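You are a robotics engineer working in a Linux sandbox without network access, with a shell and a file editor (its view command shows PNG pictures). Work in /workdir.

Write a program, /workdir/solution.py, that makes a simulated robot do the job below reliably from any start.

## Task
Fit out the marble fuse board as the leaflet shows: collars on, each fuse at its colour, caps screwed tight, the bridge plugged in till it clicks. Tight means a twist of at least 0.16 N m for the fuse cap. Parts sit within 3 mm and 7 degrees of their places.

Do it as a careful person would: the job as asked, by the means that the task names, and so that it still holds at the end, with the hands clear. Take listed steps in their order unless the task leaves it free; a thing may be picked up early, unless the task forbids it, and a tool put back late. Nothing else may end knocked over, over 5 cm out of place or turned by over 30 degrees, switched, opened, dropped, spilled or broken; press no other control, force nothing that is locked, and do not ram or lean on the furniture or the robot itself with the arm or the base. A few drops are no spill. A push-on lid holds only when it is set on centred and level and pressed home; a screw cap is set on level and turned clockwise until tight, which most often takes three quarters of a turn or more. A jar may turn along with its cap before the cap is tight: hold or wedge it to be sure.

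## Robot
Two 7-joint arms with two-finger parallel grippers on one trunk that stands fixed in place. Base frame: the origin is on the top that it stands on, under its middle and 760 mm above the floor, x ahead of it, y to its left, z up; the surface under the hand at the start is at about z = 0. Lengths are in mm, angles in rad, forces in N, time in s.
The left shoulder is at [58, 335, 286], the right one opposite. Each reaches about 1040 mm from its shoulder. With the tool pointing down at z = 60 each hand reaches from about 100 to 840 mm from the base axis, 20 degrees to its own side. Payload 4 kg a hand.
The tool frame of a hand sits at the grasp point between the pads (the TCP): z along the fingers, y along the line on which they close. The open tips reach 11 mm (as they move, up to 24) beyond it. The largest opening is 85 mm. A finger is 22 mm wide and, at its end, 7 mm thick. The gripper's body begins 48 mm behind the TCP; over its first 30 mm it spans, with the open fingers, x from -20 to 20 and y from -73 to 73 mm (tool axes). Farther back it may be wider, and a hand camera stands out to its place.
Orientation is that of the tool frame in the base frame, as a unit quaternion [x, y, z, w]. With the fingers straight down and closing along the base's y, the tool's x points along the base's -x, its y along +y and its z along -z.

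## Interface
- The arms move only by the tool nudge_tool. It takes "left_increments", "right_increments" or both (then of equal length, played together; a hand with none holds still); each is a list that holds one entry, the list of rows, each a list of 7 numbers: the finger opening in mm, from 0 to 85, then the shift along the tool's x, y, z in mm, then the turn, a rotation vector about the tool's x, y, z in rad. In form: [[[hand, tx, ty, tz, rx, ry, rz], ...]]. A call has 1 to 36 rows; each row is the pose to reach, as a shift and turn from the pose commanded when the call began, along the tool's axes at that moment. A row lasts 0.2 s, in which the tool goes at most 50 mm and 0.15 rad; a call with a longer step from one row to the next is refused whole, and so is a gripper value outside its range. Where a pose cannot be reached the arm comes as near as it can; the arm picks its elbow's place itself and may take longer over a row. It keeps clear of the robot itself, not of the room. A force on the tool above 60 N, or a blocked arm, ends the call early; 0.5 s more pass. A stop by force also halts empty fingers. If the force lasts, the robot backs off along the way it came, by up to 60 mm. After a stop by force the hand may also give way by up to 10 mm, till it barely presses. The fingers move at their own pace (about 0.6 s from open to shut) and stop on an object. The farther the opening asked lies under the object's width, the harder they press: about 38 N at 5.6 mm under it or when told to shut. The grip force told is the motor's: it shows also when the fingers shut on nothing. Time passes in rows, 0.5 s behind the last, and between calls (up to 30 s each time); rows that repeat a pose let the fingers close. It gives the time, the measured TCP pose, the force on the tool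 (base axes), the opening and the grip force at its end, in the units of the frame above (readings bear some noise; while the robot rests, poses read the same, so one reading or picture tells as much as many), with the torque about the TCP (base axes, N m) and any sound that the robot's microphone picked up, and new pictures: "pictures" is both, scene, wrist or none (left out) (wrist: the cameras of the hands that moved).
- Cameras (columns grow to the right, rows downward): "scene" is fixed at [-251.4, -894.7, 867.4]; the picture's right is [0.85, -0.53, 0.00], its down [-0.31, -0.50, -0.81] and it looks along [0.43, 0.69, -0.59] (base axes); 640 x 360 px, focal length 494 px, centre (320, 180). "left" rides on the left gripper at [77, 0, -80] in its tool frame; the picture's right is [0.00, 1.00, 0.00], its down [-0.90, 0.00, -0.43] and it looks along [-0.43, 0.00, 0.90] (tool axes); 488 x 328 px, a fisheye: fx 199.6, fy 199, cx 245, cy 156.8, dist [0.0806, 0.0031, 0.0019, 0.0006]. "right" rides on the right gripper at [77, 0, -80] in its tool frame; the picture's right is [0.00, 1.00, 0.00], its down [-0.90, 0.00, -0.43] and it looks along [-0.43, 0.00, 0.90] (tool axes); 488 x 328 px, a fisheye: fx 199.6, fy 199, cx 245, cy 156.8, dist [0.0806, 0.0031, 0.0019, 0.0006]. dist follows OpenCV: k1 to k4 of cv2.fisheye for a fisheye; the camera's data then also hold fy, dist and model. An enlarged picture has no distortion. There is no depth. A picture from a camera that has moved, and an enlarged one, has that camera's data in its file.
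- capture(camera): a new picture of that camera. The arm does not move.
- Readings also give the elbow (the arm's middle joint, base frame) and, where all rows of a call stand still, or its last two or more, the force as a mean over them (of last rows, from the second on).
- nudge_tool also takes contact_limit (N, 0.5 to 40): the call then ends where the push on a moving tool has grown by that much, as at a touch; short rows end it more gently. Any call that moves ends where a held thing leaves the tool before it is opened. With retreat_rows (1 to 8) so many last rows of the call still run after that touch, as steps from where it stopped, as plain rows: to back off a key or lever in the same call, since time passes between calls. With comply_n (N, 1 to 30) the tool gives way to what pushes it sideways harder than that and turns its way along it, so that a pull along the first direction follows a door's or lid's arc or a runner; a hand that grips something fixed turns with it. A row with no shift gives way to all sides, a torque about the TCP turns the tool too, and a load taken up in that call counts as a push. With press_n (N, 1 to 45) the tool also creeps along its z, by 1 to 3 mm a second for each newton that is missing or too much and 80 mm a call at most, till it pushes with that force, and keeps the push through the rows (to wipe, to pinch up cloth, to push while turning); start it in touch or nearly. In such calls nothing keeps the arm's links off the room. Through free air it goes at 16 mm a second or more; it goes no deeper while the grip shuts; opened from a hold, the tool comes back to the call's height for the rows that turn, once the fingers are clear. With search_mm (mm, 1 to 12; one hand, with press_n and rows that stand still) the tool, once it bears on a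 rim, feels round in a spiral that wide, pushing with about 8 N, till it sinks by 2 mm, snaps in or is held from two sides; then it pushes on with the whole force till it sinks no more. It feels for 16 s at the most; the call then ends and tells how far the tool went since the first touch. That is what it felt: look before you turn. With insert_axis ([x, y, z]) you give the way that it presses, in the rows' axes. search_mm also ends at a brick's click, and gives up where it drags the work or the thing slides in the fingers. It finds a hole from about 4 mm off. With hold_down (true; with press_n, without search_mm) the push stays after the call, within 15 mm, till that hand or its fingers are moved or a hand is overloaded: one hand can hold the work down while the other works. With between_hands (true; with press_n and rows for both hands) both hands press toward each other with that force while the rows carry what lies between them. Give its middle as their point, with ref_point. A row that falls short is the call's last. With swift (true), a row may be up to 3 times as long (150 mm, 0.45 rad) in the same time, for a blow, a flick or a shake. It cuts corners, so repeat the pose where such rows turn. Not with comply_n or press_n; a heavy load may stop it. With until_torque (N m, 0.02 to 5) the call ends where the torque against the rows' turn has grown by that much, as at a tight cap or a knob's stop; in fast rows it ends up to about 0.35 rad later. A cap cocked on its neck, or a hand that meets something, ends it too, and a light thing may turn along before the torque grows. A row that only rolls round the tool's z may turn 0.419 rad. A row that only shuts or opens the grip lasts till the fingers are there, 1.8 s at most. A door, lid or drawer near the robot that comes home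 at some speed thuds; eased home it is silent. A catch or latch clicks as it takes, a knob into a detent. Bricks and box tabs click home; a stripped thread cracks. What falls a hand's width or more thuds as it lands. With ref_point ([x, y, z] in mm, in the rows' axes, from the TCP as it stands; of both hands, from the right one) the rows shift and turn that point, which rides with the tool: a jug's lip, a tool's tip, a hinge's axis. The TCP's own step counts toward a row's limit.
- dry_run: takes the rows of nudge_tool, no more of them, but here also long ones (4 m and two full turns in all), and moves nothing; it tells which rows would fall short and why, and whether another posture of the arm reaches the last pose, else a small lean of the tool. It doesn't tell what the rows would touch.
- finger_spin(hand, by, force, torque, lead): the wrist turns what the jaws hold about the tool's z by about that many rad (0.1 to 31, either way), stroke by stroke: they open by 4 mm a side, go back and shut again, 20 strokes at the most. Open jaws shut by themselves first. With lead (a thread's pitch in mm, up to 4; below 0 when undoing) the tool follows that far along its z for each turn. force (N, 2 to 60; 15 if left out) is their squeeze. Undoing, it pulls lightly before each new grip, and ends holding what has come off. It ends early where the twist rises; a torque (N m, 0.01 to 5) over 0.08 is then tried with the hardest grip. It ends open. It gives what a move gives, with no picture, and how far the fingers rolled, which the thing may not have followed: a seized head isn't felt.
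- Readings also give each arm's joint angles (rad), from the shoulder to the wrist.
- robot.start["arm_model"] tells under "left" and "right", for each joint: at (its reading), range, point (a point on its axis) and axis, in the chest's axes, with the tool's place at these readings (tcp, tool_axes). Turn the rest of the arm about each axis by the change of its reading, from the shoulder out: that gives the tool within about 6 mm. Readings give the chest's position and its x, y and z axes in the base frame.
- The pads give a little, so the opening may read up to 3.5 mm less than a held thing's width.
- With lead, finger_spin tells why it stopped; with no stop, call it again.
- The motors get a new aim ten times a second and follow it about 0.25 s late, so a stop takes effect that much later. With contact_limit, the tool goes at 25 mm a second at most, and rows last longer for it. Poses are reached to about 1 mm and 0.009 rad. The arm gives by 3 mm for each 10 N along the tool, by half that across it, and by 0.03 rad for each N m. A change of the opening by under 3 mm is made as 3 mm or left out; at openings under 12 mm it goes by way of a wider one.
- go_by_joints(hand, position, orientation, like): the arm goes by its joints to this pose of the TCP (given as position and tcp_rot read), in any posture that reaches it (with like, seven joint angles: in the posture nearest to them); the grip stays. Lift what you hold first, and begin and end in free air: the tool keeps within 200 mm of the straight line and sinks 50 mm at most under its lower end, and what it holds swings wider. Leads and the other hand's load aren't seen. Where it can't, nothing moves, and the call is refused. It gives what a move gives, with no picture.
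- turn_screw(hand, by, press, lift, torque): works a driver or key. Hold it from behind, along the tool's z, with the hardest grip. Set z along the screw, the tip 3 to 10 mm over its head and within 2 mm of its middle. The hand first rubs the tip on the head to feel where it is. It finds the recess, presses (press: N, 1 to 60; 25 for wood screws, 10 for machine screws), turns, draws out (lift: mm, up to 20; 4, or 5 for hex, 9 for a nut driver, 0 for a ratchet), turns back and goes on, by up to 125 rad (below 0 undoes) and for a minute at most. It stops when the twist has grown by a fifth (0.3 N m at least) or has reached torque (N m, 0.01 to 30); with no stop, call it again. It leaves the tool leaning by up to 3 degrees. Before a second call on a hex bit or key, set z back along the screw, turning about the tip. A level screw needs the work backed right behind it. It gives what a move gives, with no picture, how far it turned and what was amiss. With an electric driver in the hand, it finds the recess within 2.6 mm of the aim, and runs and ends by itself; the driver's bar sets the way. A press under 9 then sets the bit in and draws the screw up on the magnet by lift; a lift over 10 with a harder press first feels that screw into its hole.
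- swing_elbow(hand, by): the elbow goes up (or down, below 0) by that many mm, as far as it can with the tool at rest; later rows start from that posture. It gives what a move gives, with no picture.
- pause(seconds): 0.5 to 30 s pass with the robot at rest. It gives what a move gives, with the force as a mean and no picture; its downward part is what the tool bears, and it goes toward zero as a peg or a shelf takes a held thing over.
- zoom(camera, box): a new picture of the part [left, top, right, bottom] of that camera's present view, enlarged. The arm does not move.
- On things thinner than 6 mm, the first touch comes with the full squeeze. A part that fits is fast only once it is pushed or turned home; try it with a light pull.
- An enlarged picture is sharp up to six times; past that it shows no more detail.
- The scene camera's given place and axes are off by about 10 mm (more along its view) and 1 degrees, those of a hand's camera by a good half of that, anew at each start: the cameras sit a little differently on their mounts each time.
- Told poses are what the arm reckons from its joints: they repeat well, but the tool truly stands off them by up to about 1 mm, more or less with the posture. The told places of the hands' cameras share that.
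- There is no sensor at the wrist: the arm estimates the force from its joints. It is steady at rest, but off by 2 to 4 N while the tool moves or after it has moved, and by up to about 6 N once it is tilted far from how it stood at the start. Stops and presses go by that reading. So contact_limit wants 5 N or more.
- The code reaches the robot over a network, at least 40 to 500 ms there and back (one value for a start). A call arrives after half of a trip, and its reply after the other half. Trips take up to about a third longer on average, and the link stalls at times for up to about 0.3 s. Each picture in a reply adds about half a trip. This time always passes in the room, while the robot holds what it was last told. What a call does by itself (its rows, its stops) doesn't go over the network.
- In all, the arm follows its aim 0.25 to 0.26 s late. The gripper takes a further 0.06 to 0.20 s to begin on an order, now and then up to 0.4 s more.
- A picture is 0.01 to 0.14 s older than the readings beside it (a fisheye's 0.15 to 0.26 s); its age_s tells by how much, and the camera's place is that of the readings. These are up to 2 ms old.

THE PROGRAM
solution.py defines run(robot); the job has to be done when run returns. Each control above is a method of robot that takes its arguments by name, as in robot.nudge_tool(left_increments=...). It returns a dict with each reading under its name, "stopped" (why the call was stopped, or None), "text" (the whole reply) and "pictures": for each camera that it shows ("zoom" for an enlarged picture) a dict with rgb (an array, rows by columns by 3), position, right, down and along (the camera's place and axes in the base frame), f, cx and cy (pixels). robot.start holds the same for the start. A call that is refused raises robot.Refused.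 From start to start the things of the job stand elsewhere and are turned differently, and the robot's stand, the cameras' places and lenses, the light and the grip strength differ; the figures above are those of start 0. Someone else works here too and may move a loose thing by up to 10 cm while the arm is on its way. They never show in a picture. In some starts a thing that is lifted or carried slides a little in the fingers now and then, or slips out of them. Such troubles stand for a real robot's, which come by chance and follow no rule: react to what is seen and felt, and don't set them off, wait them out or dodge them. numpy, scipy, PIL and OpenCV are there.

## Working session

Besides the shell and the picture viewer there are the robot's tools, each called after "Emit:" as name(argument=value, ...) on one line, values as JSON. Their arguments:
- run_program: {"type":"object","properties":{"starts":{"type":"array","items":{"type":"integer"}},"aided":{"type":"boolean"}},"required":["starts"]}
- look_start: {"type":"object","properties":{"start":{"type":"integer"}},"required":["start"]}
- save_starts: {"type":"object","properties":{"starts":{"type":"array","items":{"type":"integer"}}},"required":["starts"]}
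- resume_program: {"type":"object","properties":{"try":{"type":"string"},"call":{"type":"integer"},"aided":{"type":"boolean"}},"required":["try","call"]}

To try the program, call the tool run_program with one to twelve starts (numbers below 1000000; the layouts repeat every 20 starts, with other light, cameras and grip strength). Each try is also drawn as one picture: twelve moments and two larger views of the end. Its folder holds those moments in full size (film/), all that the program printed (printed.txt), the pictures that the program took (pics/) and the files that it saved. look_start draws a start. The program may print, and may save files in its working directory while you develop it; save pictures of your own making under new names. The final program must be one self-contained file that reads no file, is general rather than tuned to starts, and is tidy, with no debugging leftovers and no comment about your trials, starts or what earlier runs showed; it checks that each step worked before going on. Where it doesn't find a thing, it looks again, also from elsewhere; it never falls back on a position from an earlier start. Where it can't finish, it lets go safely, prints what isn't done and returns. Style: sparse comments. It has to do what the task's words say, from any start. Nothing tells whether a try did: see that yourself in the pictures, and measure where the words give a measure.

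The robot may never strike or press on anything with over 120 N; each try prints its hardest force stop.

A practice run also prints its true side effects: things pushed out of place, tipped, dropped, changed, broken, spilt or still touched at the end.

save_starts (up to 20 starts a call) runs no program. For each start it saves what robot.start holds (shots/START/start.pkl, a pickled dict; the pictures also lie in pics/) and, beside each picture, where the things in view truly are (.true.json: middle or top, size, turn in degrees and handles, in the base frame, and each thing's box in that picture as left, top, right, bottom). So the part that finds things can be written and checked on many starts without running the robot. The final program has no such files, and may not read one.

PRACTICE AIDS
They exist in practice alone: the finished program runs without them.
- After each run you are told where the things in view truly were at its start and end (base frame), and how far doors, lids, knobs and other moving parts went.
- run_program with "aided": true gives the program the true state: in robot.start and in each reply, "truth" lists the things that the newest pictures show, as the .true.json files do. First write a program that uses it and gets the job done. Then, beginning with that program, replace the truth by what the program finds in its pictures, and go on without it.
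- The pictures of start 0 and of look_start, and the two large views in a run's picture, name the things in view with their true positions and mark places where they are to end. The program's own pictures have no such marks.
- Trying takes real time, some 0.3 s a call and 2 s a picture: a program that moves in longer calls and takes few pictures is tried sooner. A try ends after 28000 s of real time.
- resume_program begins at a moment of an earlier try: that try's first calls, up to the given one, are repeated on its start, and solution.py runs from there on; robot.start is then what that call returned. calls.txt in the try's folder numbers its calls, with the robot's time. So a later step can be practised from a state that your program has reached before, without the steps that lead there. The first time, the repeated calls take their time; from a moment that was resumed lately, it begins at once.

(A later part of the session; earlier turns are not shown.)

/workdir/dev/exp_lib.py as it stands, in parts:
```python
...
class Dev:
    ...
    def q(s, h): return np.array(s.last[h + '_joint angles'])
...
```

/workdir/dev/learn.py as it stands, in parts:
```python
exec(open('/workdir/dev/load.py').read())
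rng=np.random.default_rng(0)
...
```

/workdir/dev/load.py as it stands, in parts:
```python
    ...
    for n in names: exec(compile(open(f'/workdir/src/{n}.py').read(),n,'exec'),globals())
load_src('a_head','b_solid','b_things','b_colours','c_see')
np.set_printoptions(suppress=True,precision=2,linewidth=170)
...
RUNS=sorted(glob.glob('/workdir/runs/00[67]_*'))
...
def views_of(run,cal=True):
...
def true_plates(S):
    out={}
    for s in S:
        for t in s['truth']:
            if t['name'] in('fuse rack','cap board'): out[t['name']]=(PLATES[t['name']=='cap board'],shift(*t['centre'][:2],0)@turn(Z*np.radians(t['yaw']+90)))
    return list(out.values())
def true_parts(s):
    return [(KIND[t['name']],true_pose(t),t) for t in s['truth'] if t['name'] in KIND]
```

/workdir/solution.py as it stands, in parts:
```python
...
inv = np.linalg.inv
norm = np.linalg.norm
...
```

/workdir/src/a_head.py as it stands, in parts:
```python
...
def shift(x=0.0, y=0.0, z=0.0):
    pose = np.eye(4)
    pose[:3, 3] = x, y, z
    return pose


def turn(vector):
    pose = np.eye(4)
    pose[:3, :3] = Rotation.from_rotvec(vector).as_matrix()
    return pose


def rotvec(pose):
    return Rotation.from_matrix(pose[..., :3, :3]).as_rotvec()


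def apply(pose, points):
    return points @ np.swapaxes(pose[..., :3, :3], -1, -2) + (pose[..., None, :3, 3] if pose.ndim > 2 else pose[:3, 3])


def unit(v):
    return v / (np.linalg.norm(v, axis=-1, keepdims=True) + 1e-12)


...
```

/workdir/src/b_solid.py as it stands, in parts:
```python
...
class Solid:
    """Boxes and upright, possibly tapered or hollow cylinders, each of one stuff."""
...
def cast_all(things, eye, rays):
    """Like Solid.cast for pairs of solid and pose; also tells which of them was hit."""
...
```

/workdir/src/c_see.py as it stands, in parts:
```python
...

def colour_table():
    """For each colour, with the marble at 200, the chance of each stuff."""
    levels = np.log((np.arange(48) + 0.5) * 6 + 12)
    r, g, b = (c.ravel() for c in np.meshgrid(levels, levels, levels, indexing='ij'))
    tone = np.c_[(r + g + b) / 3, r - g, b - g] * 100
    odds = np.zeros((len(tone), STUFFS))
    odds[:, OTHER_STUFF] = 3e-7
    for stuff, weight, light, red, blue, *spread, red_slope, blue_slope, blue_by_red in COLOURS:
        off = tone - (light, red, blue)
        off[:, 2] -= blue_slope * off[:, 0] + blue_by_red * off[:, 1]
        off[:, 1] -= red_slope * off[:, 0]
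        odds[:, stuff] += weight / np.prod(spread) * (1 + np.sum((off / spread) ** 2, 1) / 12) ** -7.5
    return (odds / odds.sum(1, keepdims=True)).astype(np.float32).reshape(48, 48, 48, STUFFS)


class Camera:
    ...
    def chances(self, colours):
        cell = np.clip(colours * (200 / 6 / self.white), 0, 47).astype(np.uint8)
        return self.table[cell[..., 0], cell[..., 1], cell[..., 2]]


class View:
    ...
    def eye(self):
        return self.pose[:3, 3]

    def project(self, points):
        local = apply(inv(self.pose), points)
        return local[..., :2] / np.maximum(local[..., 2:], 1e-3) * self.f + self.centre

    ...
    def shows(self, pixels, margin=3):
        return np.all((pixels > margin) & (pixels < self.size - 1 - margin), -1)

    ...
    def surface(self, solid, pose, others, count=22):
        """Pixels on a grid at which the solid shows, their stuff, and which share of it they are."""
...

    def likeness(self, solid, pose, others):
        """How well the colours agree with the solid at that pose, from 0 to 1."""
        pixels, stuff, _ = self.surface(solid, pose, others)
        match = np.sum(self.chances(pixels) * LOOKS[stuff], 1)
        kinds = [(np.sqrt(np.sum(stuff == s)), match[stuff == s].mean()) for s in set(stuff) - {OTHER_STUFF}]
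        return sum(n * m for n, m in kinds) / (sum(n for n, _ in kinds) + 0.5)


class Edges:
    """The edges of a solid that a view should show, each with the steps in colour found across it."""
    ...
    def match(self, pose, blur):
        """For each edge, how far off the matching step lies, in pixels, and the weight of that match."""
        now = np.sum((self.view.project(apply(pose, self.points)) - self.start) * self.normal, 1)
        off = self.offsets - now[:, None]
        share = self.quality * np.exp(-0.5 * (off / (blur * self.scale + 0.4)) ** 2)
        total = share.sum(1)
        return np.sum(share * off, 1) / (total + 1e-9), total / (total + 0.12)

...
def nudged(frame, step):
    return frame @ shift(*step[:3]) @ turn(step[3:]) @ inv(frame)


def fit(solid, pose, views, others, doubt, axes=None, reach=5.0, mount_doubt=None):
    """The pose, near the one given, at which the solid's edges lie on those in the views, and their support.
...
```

View /workdir/pics/m.png

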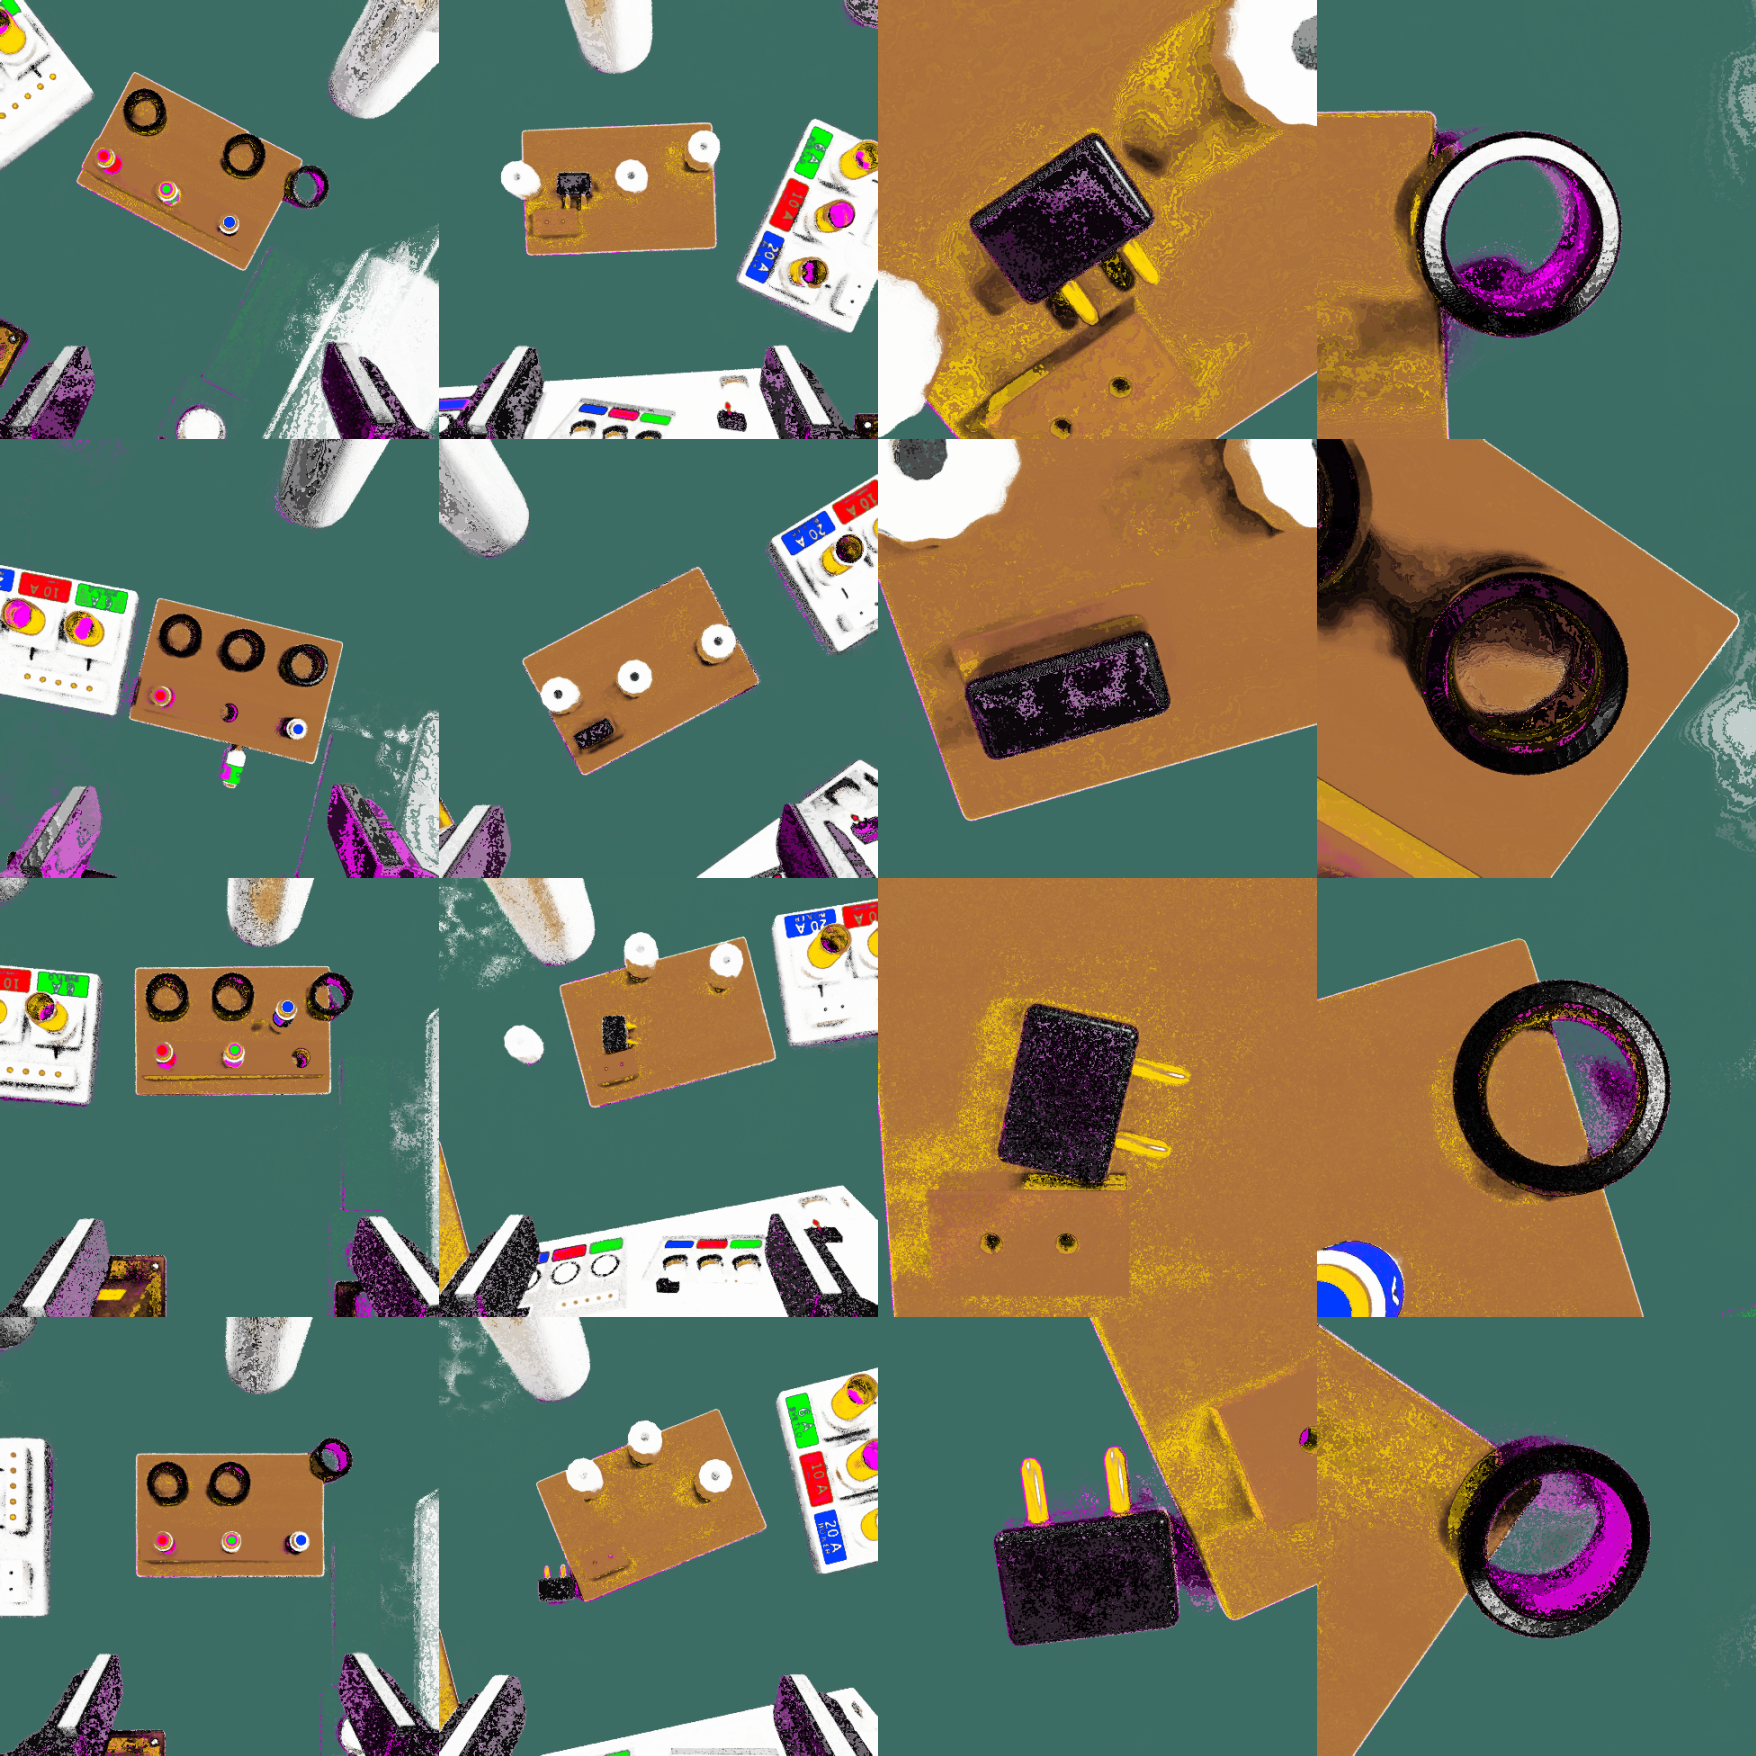

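```bash
cd /workdir && python3 - <<'EOF'
s=open('src/c_see.py').read()
s=s.replace("levels = np.log((np.arange(48) + 0.5) * 6 + 12)","levels = np.log((np.arange(48) + 0.5) ** 2 / 8 + 12)")
s=s.replace("cell = np.clip(colours * (200 / 6 / self.white), 0, 47).astype(np.uint8)","cell = np.clip(np.sqrt(colours * (1600 / self.white)), 0, 47).astype(np.uint8)")
s=s.replace("odds[:, OTHER_STUFF] = 3e-7","odds[:, OTHER_STUFF] = 2e-8")
open('src/c_see.py','w').write(s)
EOF
cat > src/b_colours.py <<'EOF'


# Shades of each stuff, in hundredths of a natural log: weight; the mean lightness, redness and blueness;
# their spreads; and how redness goes with lightness, and blueness with both.
COLOURS = (
    (WHITE, 0.15, 495, 10, -20, 25, 7, 9, 0.0, 0.0, -1.2),
    (WHITE, 0.90, 538, 0, 0, 24, 4.5, 5.5, -0.09, 0.12, -0.5),
    (BRASS, 0.08, 385, 35, -146, 29, 13, 28, -0.12, -0.8, 0.0),
    (BRASS, 0.15, 440, 29, -176, 26, 7, 27, -0.08, 1.1, -1.1),
    (BRASS, 0.25, 495, 21, -72, 28, 6, 17, -0.14, 0.4, -2.5),
    (DARK, 0.30, 370, 40, -80, 32, 8, 27, -0.09, -0.4, -1.5),
    (DARK, 0.30, 350, 8, -12, 45, 14, 12, 0.0, 0.0, -0.5),
    (DARK, 0.60, 435, 16, -14, 36, 8, 8, -0.16, 0.1, -0.6),
    (GREEN, 0.15, 435, -75, -65, 35, 20, 16, 0.2, 0.2, 0.3),
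    (GREEN, 0.55, 484, -58, -47, 28, 14, 9, 0.5, 0.14, 0.6),
    (RED, 0.25, 430, 115, -70, 35, 20, 26, -0.4, 0.45, -0.7),
    (RED, 0.40, 492, 80, -21, 25, 16, 11, -0.6, 0.15, -0.4),
    (BLUE, 0.15, 440, -60, 56, 35, 28, 13, 0.0, 0.0, -0.25),
    (BLUE, 0.50, 502, -42, 46, 25, 14, 10, 0.5, 0.0, -0.6),
    (WOOD, 0.15, 440, 35, -92, 30, 8, 25, -0.08, 0.1, -3.5),
    (WOOD, 1.20, 513, 21, -36, 25, 6, 10, -0.2, 0.27, -1.4),
    (TABLE, 1.30, 486, -24, -8, 24, 7, 5.5, 0.09, 0.08, 0.15),
    (TABLE, 0.25, 435, -23, -13, 35, 8, 8, 0.0, 0.07, 0.0),
)
LOOKS = np.eye(STUFFS, dtype=np.float32)
LOOKS[OTHER_STUFF] = 0
LOOKS[BRASS, WOOD] = 0.25
LOOKS[DARK, WHITE] = 0.2
LOOKS[GLASS] = 1 - LOOKS[WHITE]
LIGHTNESS = np.full(STUFFS, 0.5)
LIGHTNESS[[WHITE, DARK, GLASS, OTHER_STUFF]] = 1.0, 0.0, 0.3, 0.7
EOF
cat > src/c_find.py <<'EOF'


# ---------------------------------------------------------------- finding

class Scene:
    """The board, the wooden plates, the loose parts and the parts that are fitted."""

    def __init__(self):
        self.board = None
        self.plates = []
        self.loose = []
        self.fitted = {}

    def things(self, but=None, board=True):
        things = [*self.plates, *[(part.solid, part.pose) for part in self.loose if part is not but]]
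        things += [(MODELS[kind], self.board @ seat) for kind, seat in self.fitted.values()]
        return things + [(BOARD, self.board)] if board and self.board is not None else things

    def ground(self, points):
        """Height of what a loose part would rest on at these places."""
        height = np.zeros(len(points))
        slabs = [(solid.boxes[0], pose) for solid, pose in self.plates + [(BOARD, self.board)] if pose is not None]
        for slab, pose in slabs:
            inside = np.all(np.abs(apply(inv(pose), points)[:, :2]) < slab[3:5], 1)
            height[inside] = slab[5]
        return height


class Part:
    def __init__(self, kind, pose, score):
        self.kind, self.pose, self.score = kind, pose, score
        self.solid = MODELS[kind]

    @property
    def middle(self):
        return apply(self.pose, self.solid.middle)


def stances(kind):
    """The ways in which a part can rest on z = 0, with its middle above the origin."""
    solid = MODELS[kind]
    upright, upturned, lying = np.eye(4), turn(X * np.pi), turn(X * np.pi / 2)
    ways = {'collar': [(upright, 1, 1), (lying, 6, 2)],
            'bridge': [(upright, 9, 2), (lying, 18, 1), (upturned, 6, 2), (turn(Y * np.pi / 2), 12, 1)]}
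    for way, count, fold in ways.get(kind, [(upright, 1, 1), (upturned, 1, 1), (lying, 16, 1)]):
        pose = way @ shift(*-solid.middle)
        pose = shift(z=-apply(pose, solid.edges[:, :3])[:, 2].min()) @ pose
        for k in range(count):
            yield turn(Z * 2 * np.pi * k / count / fold) @ pose


def plan_of(view, height, pitch):
    """Places on a level grid that the view shows clear of the hands, their pixels, and the grid's shape."""
    x, y = np.meshgrid(np.arange(20, 720, pitch), np.arange(-720, 720, pitch), indexing='ij')
    places = np.stack([x, y, 0 * x + height], -1).astype(float)
    pixels = view.project(places)
    seen = view.shows(pixels)
    seen[seen] = np.isinf(cast_all(view.hands, view.eye, unit(places[seen] - view.eye))[0])
    return places, pixels, seen


def chance_plan(view, height, pitch):
    places, pixels, seen = plan_of(view, height, pitch)
    chances = np.zeros((*seen.shape, STUFFS), np.float32)
    chances[seen] = view.chances(pixels[seen])
    return places, chances


def blobs(places, mask, least, most):
    marks, count = ndimage.label(mask)
    sizes = np.bincount(marks.ravel())
    return [places[marks == k] for k in range(1, count + 1) if least <= sizes[k] <= most]


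def find_board(views, others):
    """Starts from the row of coloured labels; any two of them fix the board."""
    guesses = []
    for view in views:
        places, chances = chance_plan(view, 20, 3)
        labels = [(SOCKETS[colour][0], blob.mean(0)) for colour, paint in PAINT.items()
                  for blob in blobs(places, ndimage.gaussian_filter(chances[..., paint], 1) > 0.35, 55, 260)]
        for (x_a, a), (x_b, b) in itertools.combinations(labels, 2):
            if x_b > x_a and abs(norm(b - a) - (x_b - x_a)) < 16:
                pose = shift(*(a + b)[:2] / 2) @ turn(Z * np.arctan2(*(b - a)[1::-1])) @ shift(-(x_a + x_b) / 2, 58)
                guesses.append((view.likeness(BOARD, pose, others, 40), pose, view))
    best = 0.0, None
    for _, pose, view in sorted(guesses, key=lambda g: -g[0])[:4]:
        pose, support = fit(BOARD, pose, [view], others, ROUGHLY_FLAT, reach=12)
        best = max(best, (support * view.likeness(BOARD, pose, others, 40), pose), key=lambda b: b[0])
    return levelled(best[1]) if best[0] > 0.15 else None


def levelled(pose):
    return shift(*pose[:2, 3]) @ turn(Z * np.arctan2(pose[1, 0], pose[0, 0]))


def find_plates(view, others):
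    places, chances = chance_plan(view, 10, 3)
    wood = ndimage.binary_opening(chances[..., WOOD] + chances[..., BRASS] > 0.5, iterations=1)
    found = []
    for blob in blobs(places, ndimage.binary_closing(wood, iterations=2), 1500, 5000):
        centre, sides, angle = cv2.minAreaRect(blob[:, :2].astype(np.float32))
        if not np.allclose(sorted(sides), (150, 230), atol=28):
            continue
        pose = shift(*centre) @ turn(Z * np.radians(angle + 90 * (sides[0] > sides[1])))
        pose, support = fit(Solid(PLATE, pitch=4.0), pose, [view], others, FLAT, reach=12)
        tries = [(solid, levelled(pose) @ turn(Z * half)) for solid in PLATES for half in (0, np.pi)]
        scores = [block_support(view, *t, others) for t in tries]
        found.append((support, tries[np.argmax(scores)]))
    return found


def block_support(view, solid, pose, others):
    block = Solid(('box', solid.boxes[1]), pitch=3.0)
    edges = Edges(view, block, pose, others, 3)
    return np.sum(edges.match(pose, 0.9)[1] - 0.25) / np.sqrt(edges.count) if edges.count else 0.0


def template_score(view, chances, solid, pose, others, key, moves):
    """The best of the moves for the solid at that pose, by its own colours and those around it."""
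    corners = view.project(apply(pose, solid.edges[:, :3]))
    scale = view.f / norm(pose[:3, 3] - view.eye)
    grid = np.stack(np.meshgrid(*np.linspace(corners.min(0) - 5 * scale, corners.max(0) + 5 * scale, 20).T), -1)
    rays = view.rays(grid.reshape(-1, 2))
    far, stuff, _ = cast_all([(solid, pose)], view.eye, rays)
    inside = np.isfinite(far)
    around = ndimage.binary_dilation(inside.reshape(20, 20), iterations=2).ravel() & ~inside
    seen = inside & (cast_all(others, view.eye, rays)[0] > far - 3)
    if seen.sum() < 0.3 * inside.sum() + 1:
        return -1.0, pose
    offsets = view.project(pose[:3, 3] + moves) - view.project(pose[:3, 3])
    cells = np.clip(grid.reshape(-1, 2) + offsets[:, None] + 0.5, 0, view.size - 1).astype(int)
    counts = np.sqrt(np.bincount(stuff[seen], minlength=STUFFS))
    weights = seen / np.maximum(counts[stuff], 1) / counts.sum() - 0.5 * around / around.sum()
    scores = chances[cells[..., 1], cells[..., 0], np.where(inside, stuff, key)] @ weights
    return scores.max(), shift(*moves[scores.argmax()]) @ pose


def find_parts(view, kind, scene, near=None, within=np.inf):
    """All parts of a kind that the view shows, the surest first."""
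    solid = MODELS[kind]
    key = {'collar': DARK, 'bridge': DARK, 'cap': WHITE}.get(kind) or PAINT[kind.split()[0]]
    others = Scene.things(scene)
    places, pixels, seen = plan_of(view, 28, 3)
    if near is not None:
        seen &= norm(places[..., :2] - near[:2], axis=2) < within
    known = cast_all(others, view.eye, view.rays(pixels[seen]))[1]
    plan = np.zeros(seen.shape, np.float32)
    plan[seen] = view.chances(pixels[seen])[:, key] * np.isin(known, (OTHER_STUFF, WOOD, WHITE * (key != WHITE)))
    plan = plan * ~ndimage.binary_dilation(ndimage.binary_erosion(plan > 0.5, iterations=9), iterations=11)
    plan = ndimage.uniform_filter(plan, 7) * (ndimage.maximum_filter(plan, 7) > 0.55)
    chances = view.camera.chances(view.rgb) @ LOOKS.T
    moves = np.array([(x, y, 0.0) for x in range(-21, 22, 3) for y in range(-21, 22, 3)])
    guesses = []
    for _ in range(24):
        cell = np.unravel_index(plan.argmax(), plan.shape)
        if plan[cell] < (0.2 if key in (DARK, WHITE) else 0.06):
            break
        seed = places[cell]
        plan[norm(places - seed, axis=2) < 24] = 0
        base = shift(*seed[:2], scene.ground(seed[None])[0])
        guesses += [template_score(view, chances, solid, base @ s, others, key, moves) for s in stances(kind)]
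    guesses.sort(key=lambda g: -g[0])
    tried, parts = [], []
    for score, pose in guesses:
        alike = [t for t in tried if norm(apply(t, solid.middle) - apply(pose, solid.middle)) < 24]
        if score > 0.2 and len(alike) < 4 and all(abs(t[:3, 2] @ pose[:3, 2]) < 0.9 or t[:3, 2] @ pose[:3, 2] < 0 for t in alike):
            tried.append(pose)
            parts.append(settle(kind, pose, [view], scene, others, thorough=False))
    kept = []
    for part in sorted(parts, key=lambda p: -p.score):
        if part.score > SURE and all(norm(part.middle - k.middle) > 28 for k in kept):
            kept.append(part)
    return kept


def judge(kind, pose, support, view, others):
    return float(np.sqrt(support * view.likeness(MODELS[kind], pose, others)))


def settle(kind, pose, views, scene, others, thorough=True):
    """Fits a loose part from a rough pose: flat on its ground or, at an edge, propped on it."""
    solid = MODELS[kind]
    middle = apply(pose, solid.middle)
    ring = middle + 0.7 * solid.radius * np.array([(np.cos(a), np.sin(a), 0) for a in np.arange(12) * np.pi / 6])
    heights = scene.ground(ring)
    up = np.abs(pose[2, :3]).argmax()
    tilt = np.cross(pose[:3, up] * np.sign(pose[2, up]), Z)
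    flat = nudged(shift(*middle), np.r_[0, 0, 0, tilt]) @ pose if thorough else pose
    lowest = apply(flat, solid.edges[:, :3])[:, 2].min()
    starts = [(level, np.zeros(3), 0.03) for level in set(heights)]
    if len(starts) > 1:
        rise = unit((ring - middle).T @ (heights - heights.mean()))
        starts += [(heights.min() + 0.6 * np.ptp(heights), 0.22 * np.cross(rise, Z), 0.12)]
    if not thorough:
        starts = [(scene.ground(middle[None])[0], np.zeros(3), 0.03)]
    found = []
    for level, lean, doubt in starts:
        start = shift(z=level - lowest) @ nudged(shift(*middle), np.r_[0, 0, 0, lean]) @ flat
        start = shift(*(middle - views[-1].eye) * (apply(start, solid.middle) - middle)[2] / (middle - views[-1].eye)[2] * (1, 1, 0)) @ start
        fitted, support = fit(solid, start, views, others, (5, 5, 40 * doubt, doubt, doubt, 0.25), reach=5)
        found.append(Part(kind, fitted, judge(kind, fitted, support, views[-1], others)))
    return max(found, key=lambda part: part.score)
EOF
python3 - <<'EOF'
s=open('/workdir/src/c_see.py').read()
s=s.replace("""    def likeness(self, solid, pose, others):""","""    def likeness(self, solid, pose, others, count=22):""").replace("pixels, stuff, _ = self.surface(solid, pose, others)\n","pixels, stuff, _ = self.surface(solid, pose, others, count)\n")
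s=s.replace("""def colour_table():""","""FLAT = (10, 10, 0.4, 0.002, 0.002, 0.1)
ROUGHLY_FLAT = (10, 10, 8, 0.015, 0.015, 0.1)
SURE = 0.3


def colour_table():""")
open('/workdir/src/c_see.py','w').write(s)
EOF
sed -i "s/'c_see')/'c_see','c_find')/" dev/load.py
cat > dev/t_find.py <<'EOF'
exec(open('/workdir/dev/load.py').read())
for run in RUNS:
    S,cams=views_of(run); S0,_=views_of(run,False)
    t=time.time(); B=find_board([s['view'] for s in S0 if s['tag']=='middle'],[]); E=inv(S[0]['board'])@B if B is not None else np.eye(4)*99
    print(run[-7:],'board',E[:2,3].round(),'%.1f'%(time.time()-t),end=' ')
    sc=Scene(); sc.board=S[0]['board']; TP=true_plates(S)
    for s in S[:2]:
        for sup,(solid,p) in find_plates(s['view'],sc.things()):
            sc.plates.append((solid,p)); q=[x for x in TP if x[0] is solid]
            E=inv(q[0][1])@p if q else np.eye(4); print('plate',PLATES.index(solid),'%.2f'%sup,E[:2,3].round(),np.degrees(rotvec(E))[2].round(),end=' ')
    print(); t=time.time()
    for s in S[:2]:
        T=true_parts(s)
        for kind in MODELS:
            F=find_parts(s['view'],kind,sc); tt=[x for x in T if x[0]==kind and (x[2]['centre'][1]>sc.board[1,3])==(s['hand']=='left')]
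            out=[]
            for _,p,x in tt:
                m=[f for f in F if norm(f.middle-x['centre'])<15]
                if not m: out.append('MISS(tilt %d)'%x['tilt']); continue
                F.remove(m[0]); tl=np.degrees(np.arccos(np.clip(m[0].pose[2,2],-1,1))); e=norm((m[0].middle-x['centre'])[:2])
                out.append('%.2f'%m[0].score+('(e%.0f)'%e if e>2.5 else '')+('(TILT %d/%d)'%(tl,x['tilt']) if abs(tl-x['tilt'])>20 else ''))
            out+=['F%.2f@%d,%d'%(f.score,*f.middle[:2]) for f in F]
            if out: print('  ',kind[:4],*out,end='')
    print('  %.1fs'%(time.time()-t))
EOF
python3 dev/t_find.py
```

```text
start22 board [0. 3.] 0.5 plate 0 0.79 [-1. -1.] 0.0 plate 1 0.79 [ 1. -1.] -0.0 
   coll 0.69 0.72 0.73 F0.56@541,98 F0.54@545,180 F0.41@315,85 F0.39@261,30 F0.33@283,86   cap F0.62@526,450 F0.42@0,380 F0.42@296,368 F0.40@370,531 F0.38@41,363 F0.37@53,288 F0.32@297,284 F0.32@337,529   brid F0.75@406,489 F0.57@232,274 F0.54@548,185 F0.51@259,10 F0.47@220,299 F0.46@300,89 F0.46@218,352 F0.45@206,234 F0.41@312,57 F0.38@212,206 F0.38@273,103 F0.37@548,81 F0.34@183,219 F0.32@96,304 F0.32@524,95   gree 0.61   red  0.62 F0.46@349,57 F0.38@270,28 F0.36@333,29   blue 0.52(e6)(TILT 173/0) F0.49@340,64 F0.47@359,120 F0.35@299,55   coll F0.51@295,-370 F0.48@572,-163 F0.46@604,-167 F0.44@571,-103 F0.36@558,-241 F0.34@558,-130 F0.31@544,-164 F0.31@533,-193 F0.31@259,-20   cap 0.66 0.73 0.55(e4)(TILT 6/180) F0.59@575,-258 F0.58@618,-146 F0.54@527,-368 F0.54@590,-103 F0.45@549,-296 F0.44@586,-155 F0.43@511,-150 F0.40@37,-291 F0.39@555,-129 F0.39@513,-185 F0.38@10,-304 F0.38@515,-230 F0.36@518,-275 F0.34@523,-326 F0.34@547,-252 F0.31@502,-120   brid 0.67(e8)(TILT 2/90) F0.56@570,-173 F0.52@558,-288 F0.47@520,-192 F0.46@581,-98 F0.45@545,-238 F0.42@602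,-166 F0.40@277,-45 F0.39@555,-126 F0.36@245,0 F0.34@210,-422 F0.33@238,-36 F0.32@296,-88 F0.30@541,-168   gree F0.44@511,-255   red  F0.51@526,-116 F0.48@338,-23 F0.47@330,8 F0.44@513,-299 F0.37@261,33 F0.34@541,-277 F0.31@555,-117   blue F0.48@521,-147 F0.46@515,-328 F0.34@536,-180  17.0s
start26 board [-7.  2.] 0.4 plate 0 0.82 [-1. -0.] -179.0 plate 1 0.75 [-2.  1.] -0.0 
   coll 0.57(e9) 0.66 0.71 F0.82@439,508 F0.68@431,476 F0.33@459,59   cap F0.47@347,369 F0.41@46,359 F0.38@14,380 F0.35@51,286 F0.31@407,535 F0.31@276,365 F0.30@309,536   brid F0.79@434,508 F0.56@273,301 F0.52@282,36 F0.49@274,366 F0.44@263,217 F0.39@453,47 F0.36@279,273 F0.34@439,71 F0.33@290,205   gree 0.68 F0.39@442,85 F0.37@433,93   red  0.50 F0.42@366,90 F0.37@356,73   blue 0.43(TILT 176/0) F0.43@287,69 F0.39@278,95 F0.37@303,87   coll F0.70@428,-493 F0.67@523,-113 F0.63@420,-460 F0.49@322,-373 F0.40@445,-52   cap 0.68 0.76 0.76 F0.49@547,-280 F0.49@548,-244 F0.47@546,-310 F0.40@552,-176 F0.40@61,-289 F0.39@549,-212   brid 0.63(e3) F0.68@425,-493 F0.47@438,-47 F0.36@534,-86  12.7s
start32 board [ 3. -3.] 0.4 plate 1 0.75 [ 26. 514.] 179.0 plate 0 0.71 [  -9. -515.] 2.0 
   coll 0.62(e5) 0.73 0.74 F0.50@542,101 F0.33@527,342 F0.31@7,334   cap F0.43@41,362 F0.42@525,343 F0.40@0,390 F0.35@86,359 F0.32@19,300 F0.31@420,455 F0.30@401,433   brid F0.62@531,96 F0.53@215,254 F0.46@231,104 F0.46@214,331 F0.44@563,101 F0.37@204,229 F0.36@256,-40 F0.34@223,132 F0.34@96,303 F0.33@231,227 F0.33@220,-31 F0.32@198,310 F0.30@0,338   gree 0.61   red  0.54   blue 0.52   coll F0.75@565,-299 F0.73@479,-120 F0.49@254,-371 F0.46@535,-191 F0.45@556,-362 F0.44@36,-30 F0.38@358,-114 F0.36@383,-132 F0.33@530,-339   cap 0.66 0.71 0.66 F0.68@534,-420 F0.50@555,-314 F0.50@529,-156 F0.49@548,-258 F0.47@555,-197 F0.47@506,-508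 F0.46@563,-367 F0.44@514,-325 F0.41@508,-360 F0.41@37,-367 F0.40@519,-290 F0.40@515,-202 F0.37@488,-170 F0.37@481,-338 F0.37@498,-387 F0.34@73,-368 F0.31@486,-308   brid 0.66 F0.67@474,-117 F0.55@560,-283 F0.53@548,-372 F0.50@548,-332 F0.49@31,-16 F0.48@528,-185 F0.45@354,-115 F0.42@225,-38 F0.37@392,-111   gree F0.50@513,-272 F0.45@543,-264 F0.31@538,-290   red  F0.47@506,-321 F0.42@536,-315 F0.41@291,-127 F0.32@261,-127   blue F0.73@509,-549 F0.49@501,-357 F0.47@501,-522 F0.43@498,-398 F0.42@356,-156 F0.31@529,-368  17.3s
start38 board [2. 3.] 0.3 plate 0 0.82 [-2.  1.] -180.0 plate 0 0.81 [  -5. -552.] -1.0 
   coll 0.60(e7) 0.67 0.72 F0.44@1,333 F0.35@86,304   cap F0.45@348,369 F0.43@43,376 F0.41@75,365 F0.35@410,307 F0.34@354,537 F0.32@305,540   brid F0.58@272,302 F0.48@275,370 F0.47@20,335 F0.47@279,204 F0.44@278,274 F0.43@273,232 F0.43@284,342 F0.39@305,85 F0.39@94,305 F0.34@19,301 F0.32@340,296   gree 0.65(e4)   red  0.49 F0.56@275,58 F0.47@270,30   blue 0.43 F0.56@262,2   coll F0.69@343,-344 F0.68@585,-172 F0.55@594,-115 F0.43@582,-144 F0.38@531,-108 F0.37@302,-8 F0.36@527,-138 F0.31@554,-123 F0.31@367,-69   cap 0.75 0.78 0.79 F0.73@562,-313 F0.53@618,-130 F0.48@537,-96 F0.47@563,-162 F0.41@29,-302 F0.40@551,-269 F0.37@547,-239 F0.33@560,-114   brid 0.76 F0.72@587,-118 F0.70@589,-157 F0.53@589,-256 F0.50@299,-19 F0.39@526,-140 F0.36@303,-62 F0.35@374,-58   red  F0.50@288,37 F0.35@265,7   blue F0.52@279,-44 F0.38@264,-12  17.1s
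start23 board [-4.  0.] 0.5 plate 1 0.82 [  0. 520.] -180.0 plate 0 0.81 [   0. -520.] -0.0 
   coll 0.65(e7) 0.73 0.76 F0.39@80,292 F0.38@43,330   cap F0.47@3,376 F0.42@78,363 F0.42@33,366 F0.40@349,316 F0.34@418,212 F0.31@324,398   brid F0.58@371,42 F0.51@283,227 F0.48@274,254 F0.46@265,336 F0.43@279,156 F0.40@99,303 F0.40@275,301 F0.35@31,332 F0.35@21,301 F0.31@358,356   gree 0.65   red  0.54   blue 0.57   coll F0.76@471,-449 F0.63@498,-129 F0.61@350,-366 F0.60@40,-20 F0.43@362,-73 F0.39@406,-127 F0.38@355,-122 F0.35@307,-126 F0.34@517,-175 F0.32@421,-103 F0.30@443,-123   cap 0.74 0.77 0.72 F0.62@515,-145 F0.55@545,-341 F0.54@550,-370 F0.49@540,-170 F0.46@540,-309 F0.42@534,-274 F0.41@45,-373 F0.40@70,-290 F0.39@529,-217   brid 0.78 F0.60@471,-473 F0.55@356,-125 F0.50@502,-131 F0.47@42,-24 F0.42@354,-92 F0.40@294,-119 F0.37@399,-128 F0.34@358,-57 F0.33@524,-184 F0.31@446,-113   red  F0.42@395,-56  16.8s
start24 board [-6.  3.] 0.5 plate 0 0.68 [-0. -0.] 0.0 plate 1 0.77 [-2.  0.] 0.0 
   coll 0.76 0.73 0.73 F0.56@491,158 F0.50@527,421 F0.48@546,206 F0.45@514,206 F0.35@193,77 F0.33@515,128   cap F0.50@42,362 F0.45@71,353 F0.40@198,347 F0.38@59,299 F0.33@249,294 F0.32@209,533 F0.32@37,24 F0.30@369,526   brid F0.62@542,191 F0.62@524,416 F0.56@526,120 F0.53@173,410 F0.52@489,176 F0.50@174,276 F0.49@185,384 F0.48@501,150 F0.44@182,202 F0.44@510,207 F0.43@203,95 F0.39@183,230 F0.37@551,432 F0.35@158,211 F0.34@244,375 F0.33@535,149   gree 0.60 F0.49@165,75 F0.34@203,112   red  0.60 F0.50@176,55 F0.39@209,57   blue 0.50   coll F0.57@215,-293 F0.48@510,-123 F0.42@498,-299 F0.31@502,-192 F0.31@514,-246   cap 0.54 0.62(e7) 0.66 F0.58@445,-247 F0.55@463,-454 F0.54@533,-327 F0.48@528,-97 F0.46@477,-117 F0.45@474,-381 F0.44@469,-145 F0.44@521,-199 F0.44@511,-299 F0.42@458,-190 F0.42@447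,-395 F0.41@461,-292 F0.40@478,-418 F0.36@488,-81 F0.35@505,-370 F0.32@497,-467 F0.32@95,-313   brid 0.70 F0.71@500,-122 F0.57@191,-48 F0.42@496,-300 F0.37@502,-244 F0.37@291,-37 F0.36@529,-308 F0.32@511,-186 F0.30@269,-57   gree F0.45@462,-373 F0.41@479,-204 F0.35@444,-349   red  F0.46@174,1 F0.46@464,-244 F0.45@154,-18 F0.42@456,-419 F0.31@466,-380   blue F0.49@164,-44 F0.48@149,-82 F0.40@483,-278 F0.36@453,-446 F0.36@459,-280 F0.31@458,-318  18.9s
start25 board [-6.  3.] 0.5 plate 0 0.84 [-2. -1.] 0.0 plate 1 0.80 [-2. -2.] 0.0 
   coll 0.70(e8) 0.70 0.73(e3) F0.73@420,482 F0.42@19,332 F0.34@428,43 F0.33@416,118 F0.33@90,313 F0.30@339,371   cap F0.49@347,367 F0.44@69,353 F0.41@309,535 F0.37@355,534 F0.35@7,379 F0.35@50,288 F0.32@307,375   brid F0.78@414,473 F0.59@289,355 F0.48@277,302 F0.46@290,229 F0.45@428,42 F0.42@318,212 F0.41@263,41 F0.40@19,338 F0.39@97,307 F0.38@294,198 F0.36@298,382 F0.35@258,279 F0.35@289,275 F0.35@414,117 F0.32@320,362   gree 0.69   red  0.60 F0.77@300,-1   blue 0.58(e4)(TILT 175/0)   coll F0.86@531,-129 F0.82@461,-542 F0.79@509,-161 F0.73@434,-515 F0.51@365,-369 F0.50@427,-482 F0.32@401,-44 F0.31@100,-350   cap 0.65(e4) 0.75(e3) 0.77(e3) F0.57@538,-188 F0.49@547,-291 F0.46@543,-263 F0.43@578,-69 F0.41@59,-293 F0.37@539,-232 F0.31@31,-304 F0.30@94,-313   brid 0.70(e7)(TILT 0/90) F0.83@520,-133 F0.83@447,-532 F0.75@526,-161 F0.62@428,-491 F0.40@405,-31 F0.31@101,-343   gree F0.38@235,-3 F0.30@223,0   red  F0.44@300,-15  14.9s
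start28 board [-1.  2.] 0.5 plate 0 0.77 [-1. -0.] 0.0 plate 1 0.65 [ 1. -0.] -0.0 
   coll 0.68(e6) 0.68 0.68 F0.73@509,144 F0.44@562,177 F0.42@531,177 F0.41@301,109 F0.40@540,104 F0.32@341,90   cap F0.41@32,367 F0.39@66,367 F0.36@55,290 F0.35@1,376 F0.34@298,375 F0.30@274,444   brid F0.67@505,141 F0.45@541,101 F0.45@206,433 F0.44@330,98 F0.43@542,175 F0.42@226,230 F0.41@205,284 F0.34@296,112 F0.33@230,201 F0.31@277,47 F0.30@316,70   gree 0.55   red  0.52 F0.57@344,40 F0.43@365,62   blue MISS(tilt 0) F0.57@366,102 F0.47@389,120 F0.34@317,62 F0.33@300,374 F0.33@362,127   coll F0.82@560,-105 F0.69@453,-476 F0.61@533,-127 F0.58@310,-354 F0.35@271,-14   cap 0.61 0.72 0.73(e3) F0.49@506,-418 F0.49@539,-77 F0.46@514,-318 F0.45@510,-365 F0.45@525,-116 F0.44@519,-253 F0.44@529,-219 F0.37@43,-364 F0.31@14,-385   brid 0.66 F0.77@555,-102 F0.63@461,-482 F0.60@434,-470 F0.49@291,-36 F0.42@274,-7 F0.35@295,-74 F0.32@354,-70   gree F0.61@531,-329 F0.35@522,-361   red  F0.42@514,-377   blue F0.53@545,-284 F0.39@541,-255  14.0s
start29 board [ 5. -3.] 0.3 plate 1 0.82 [ -0. 520.] -0.0 plate 1 0.79 [1. 1.] -0.0 
   coll 0.66(e7) 0.72 0.72 F0.55@575,394 F0.46@625,406 F0.40@20,302 F0.40@604,417 F0.33@90,305   cap F0.46@350,368 F0.41@580,447 F0.37@323,417 F0.36@280,432 F0.36@230,650 F0.34@47,302 F0.32@199,653   brid F0.75@578,394 F0.46@275,426 F0.45@240,320 F0.45@270,230 F0.43@623,409 F0.39@279,200 F0.35@100,305 F0.33@20,299 F0.32@224,300 F0.30@465,83   gree 0.66   red  0.55   blue 0.53(TILT 178/0)   coll F0.79@440,-507 F0.78@538,-113 F0.68@436,-479 F0.66@314,-365 F0.43@405,-29 F0.40@548,-79 F0.37@366,-87 F0.31@220,-401   cap 0.66 0.71 0.53(e5)(TILT 5/180) F0.47@550,-222 F0.46@551,-185 F0.44@549,-280 F0.42@59,-288 F0.40@85,-302 F0.38@13,-371   brid 0.77(e8)(TILT 4/90) F0.75@436,-490 F0.74@440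,-518 F0.71@535,-110 F0.45@396,-41 F0.44@550,-71 F0.43@205,-404 F0.35@359,-107 F0.33@106,-341  13.4s
start30 board [-0.  1.] 0.4 plate 0 0.79 [0. 2.] 0.0 plate 1 0.76 [1. 0.] 0.0 
   coll 0.67 0.70 0.72 F0.77@469,438 F0.60@472,468 F0.33@297,105   cap F0.70@33,366 F0.42@24,27 F0.42@72,355 F0.37@349,318 F0.34@41,290 F0.33@450,445   brid F0.78@454,438 F0.76@473,461 F0.54@286,140 F0.52@272,270 F0.51@287,94 F0.48@241,320 F0.46@239,349 F0.35@316,134 F0.35@218,336 F0.34@285,238 F0.32@96,305   gree 0.70 F0.64@278,35 F0.43@270,84 F0.39@296,65 F0.38@269,75   red  0.60(e3)   blue 0.59   coll F0.54@360,-398 F0.49@285,-77 F0.39@562,-170 F0.35@314,-137 F0.35@40,-26 F0.34@351,-140   cap 0.68 0.76 0.68 F0.53@550,-332 F0.49@547,-381 F0.49@556,-200 F0.48@552,-279 F0.46@558,-248 F0.42@52,-302 F0.38@47,-365 F0.36@560,-148 F0.30@88,-308   brid 0.64 F0.58@39,-22 F0.48@295,-130 F0.44@288,-96 F0.42@365,-388 F0.39@355,-136 F0.38@371,-105 F0.35@554,-168  12.7s
start33 board [ 0. -4.] 0.4 plate 0 0.77 [0. 0.] -0.0 plate 0 0.76 [  -4. -547.] 8.0 
   coll 0.65 0.70 0.70 F0.43@542,182 F0.36@33,19 F0.31@245,77 F0.30@94,309   cap F0.48@526,443 F0.44@455,535 F0.43@261,538 F0.43@39,368 F0.42@298,368 F0.40@491,534 F0.37@86,363 F0.37@297,290 F0.36@49,303 F0.31@395,534 F0.31@19,32   brid F0.56@200,414 F0.52@230,275 F0.49@226,231 F0.48@534,173 F0.38@273,75 F0.37@232,202 F0.36@235,66 F0.36@230,305 F0.34@30,11 F0.30@101,307   gree 0.63   red  0.58   blue 0.51(e4)(TILT 175/0)   coll F0.79@535,-134 F0.70@437,-519 F0.69@324,-375 F0.35@238,-25 F0.34@537,-106   cap 0.66 0.65 0.64 F0.53@543,-83 F0.51@524,-339 F0.50@522,-394 F0.47@45,-459 F0.46@530,-300 F0.37@529,-222 F0.35@528,-251   brid 0.66 F0.75@528,-133 F0.67@433,-519 F0.46@260,-15 F0.44@205,-29 F0.32@231,-14   gree F0.46@229,-59 F0.41@193,-67 F0.32@232,-33   red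  F0.47@277,-58 F0.36@255,-41  13.4s
start39 board [-6.  8.] 0.4 plate 0 0.75 [-1. -0.] -0.0 plate 1 0.65 [0. 0.] 0.0 
   coll 0.69 0.72 0.73 F0.86@439,513 F0.61@536,120 F0.49@535,179 F0.42@542,98 F0.41@433,547 F0.40@286,44 F0.35@250,93 F0.33@254,42   cap F0.50@408,547 F0.46@47,364 F0.40@53,290 F0.40@417,507 F0.36@283,518 F0.35@15,382 F0.35@18,304 F0.32@80,301   brid F0.82@435,514 F0.81@437,545 F0.57@555,193 F0.55@227,297 F0.53@216,199 F0.52@243,84 F0.51@224,424 F0.51@547,103 F0.41@260,26 F0.39@239,181 F0.37@209,174 F0.33@263,67 F0.33@240,271   gree 0.60   red  0.62 F0.45@201,8 F0.40@209,33   blue 0.55(e5)(TILT 173/0) F0.64@208,-1   coll F0.71@520,-133 F0.59@362,-344 F0.46@539,-164 F0.46@235,-26 F0.41@554,-309 F0.37@563,-232 F0.36@270,-25 F0.34@541,-337   cap 0.65 0.76 0.77 F0.63@569,-220 F0.63@577,-178 F0.54@505,-122 F0.52@542,-320 F0.50@516,-267 F0.48@500,-60 F0.47@512,-235 F0.45@499,-170 F0.44@518,-84 F0.43@512,-427 F0.42@505,-295 F0.42@550,-192 F0.36@508,-338 F0.35@512,-386 F0.31@490,-95   brid 0.69 F0.80@522,-127 F0.63@237,-22 F0.43@547,-350 F0.42@572,-174 F0.41@545,-311 F0.37@537,-233 F0.31@268,-32 F0.31@538,-164 F0.30@563,-244   gree F0.44@499,-302 F0.40@521,-319   red  F0.53@513,-185 F0.44@501,-348 F0.30@520,-370   blue F0.52@507,-225 F0.44@504,-393 F0.41@537,-204 F0.30@502,-256  16.2s
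```

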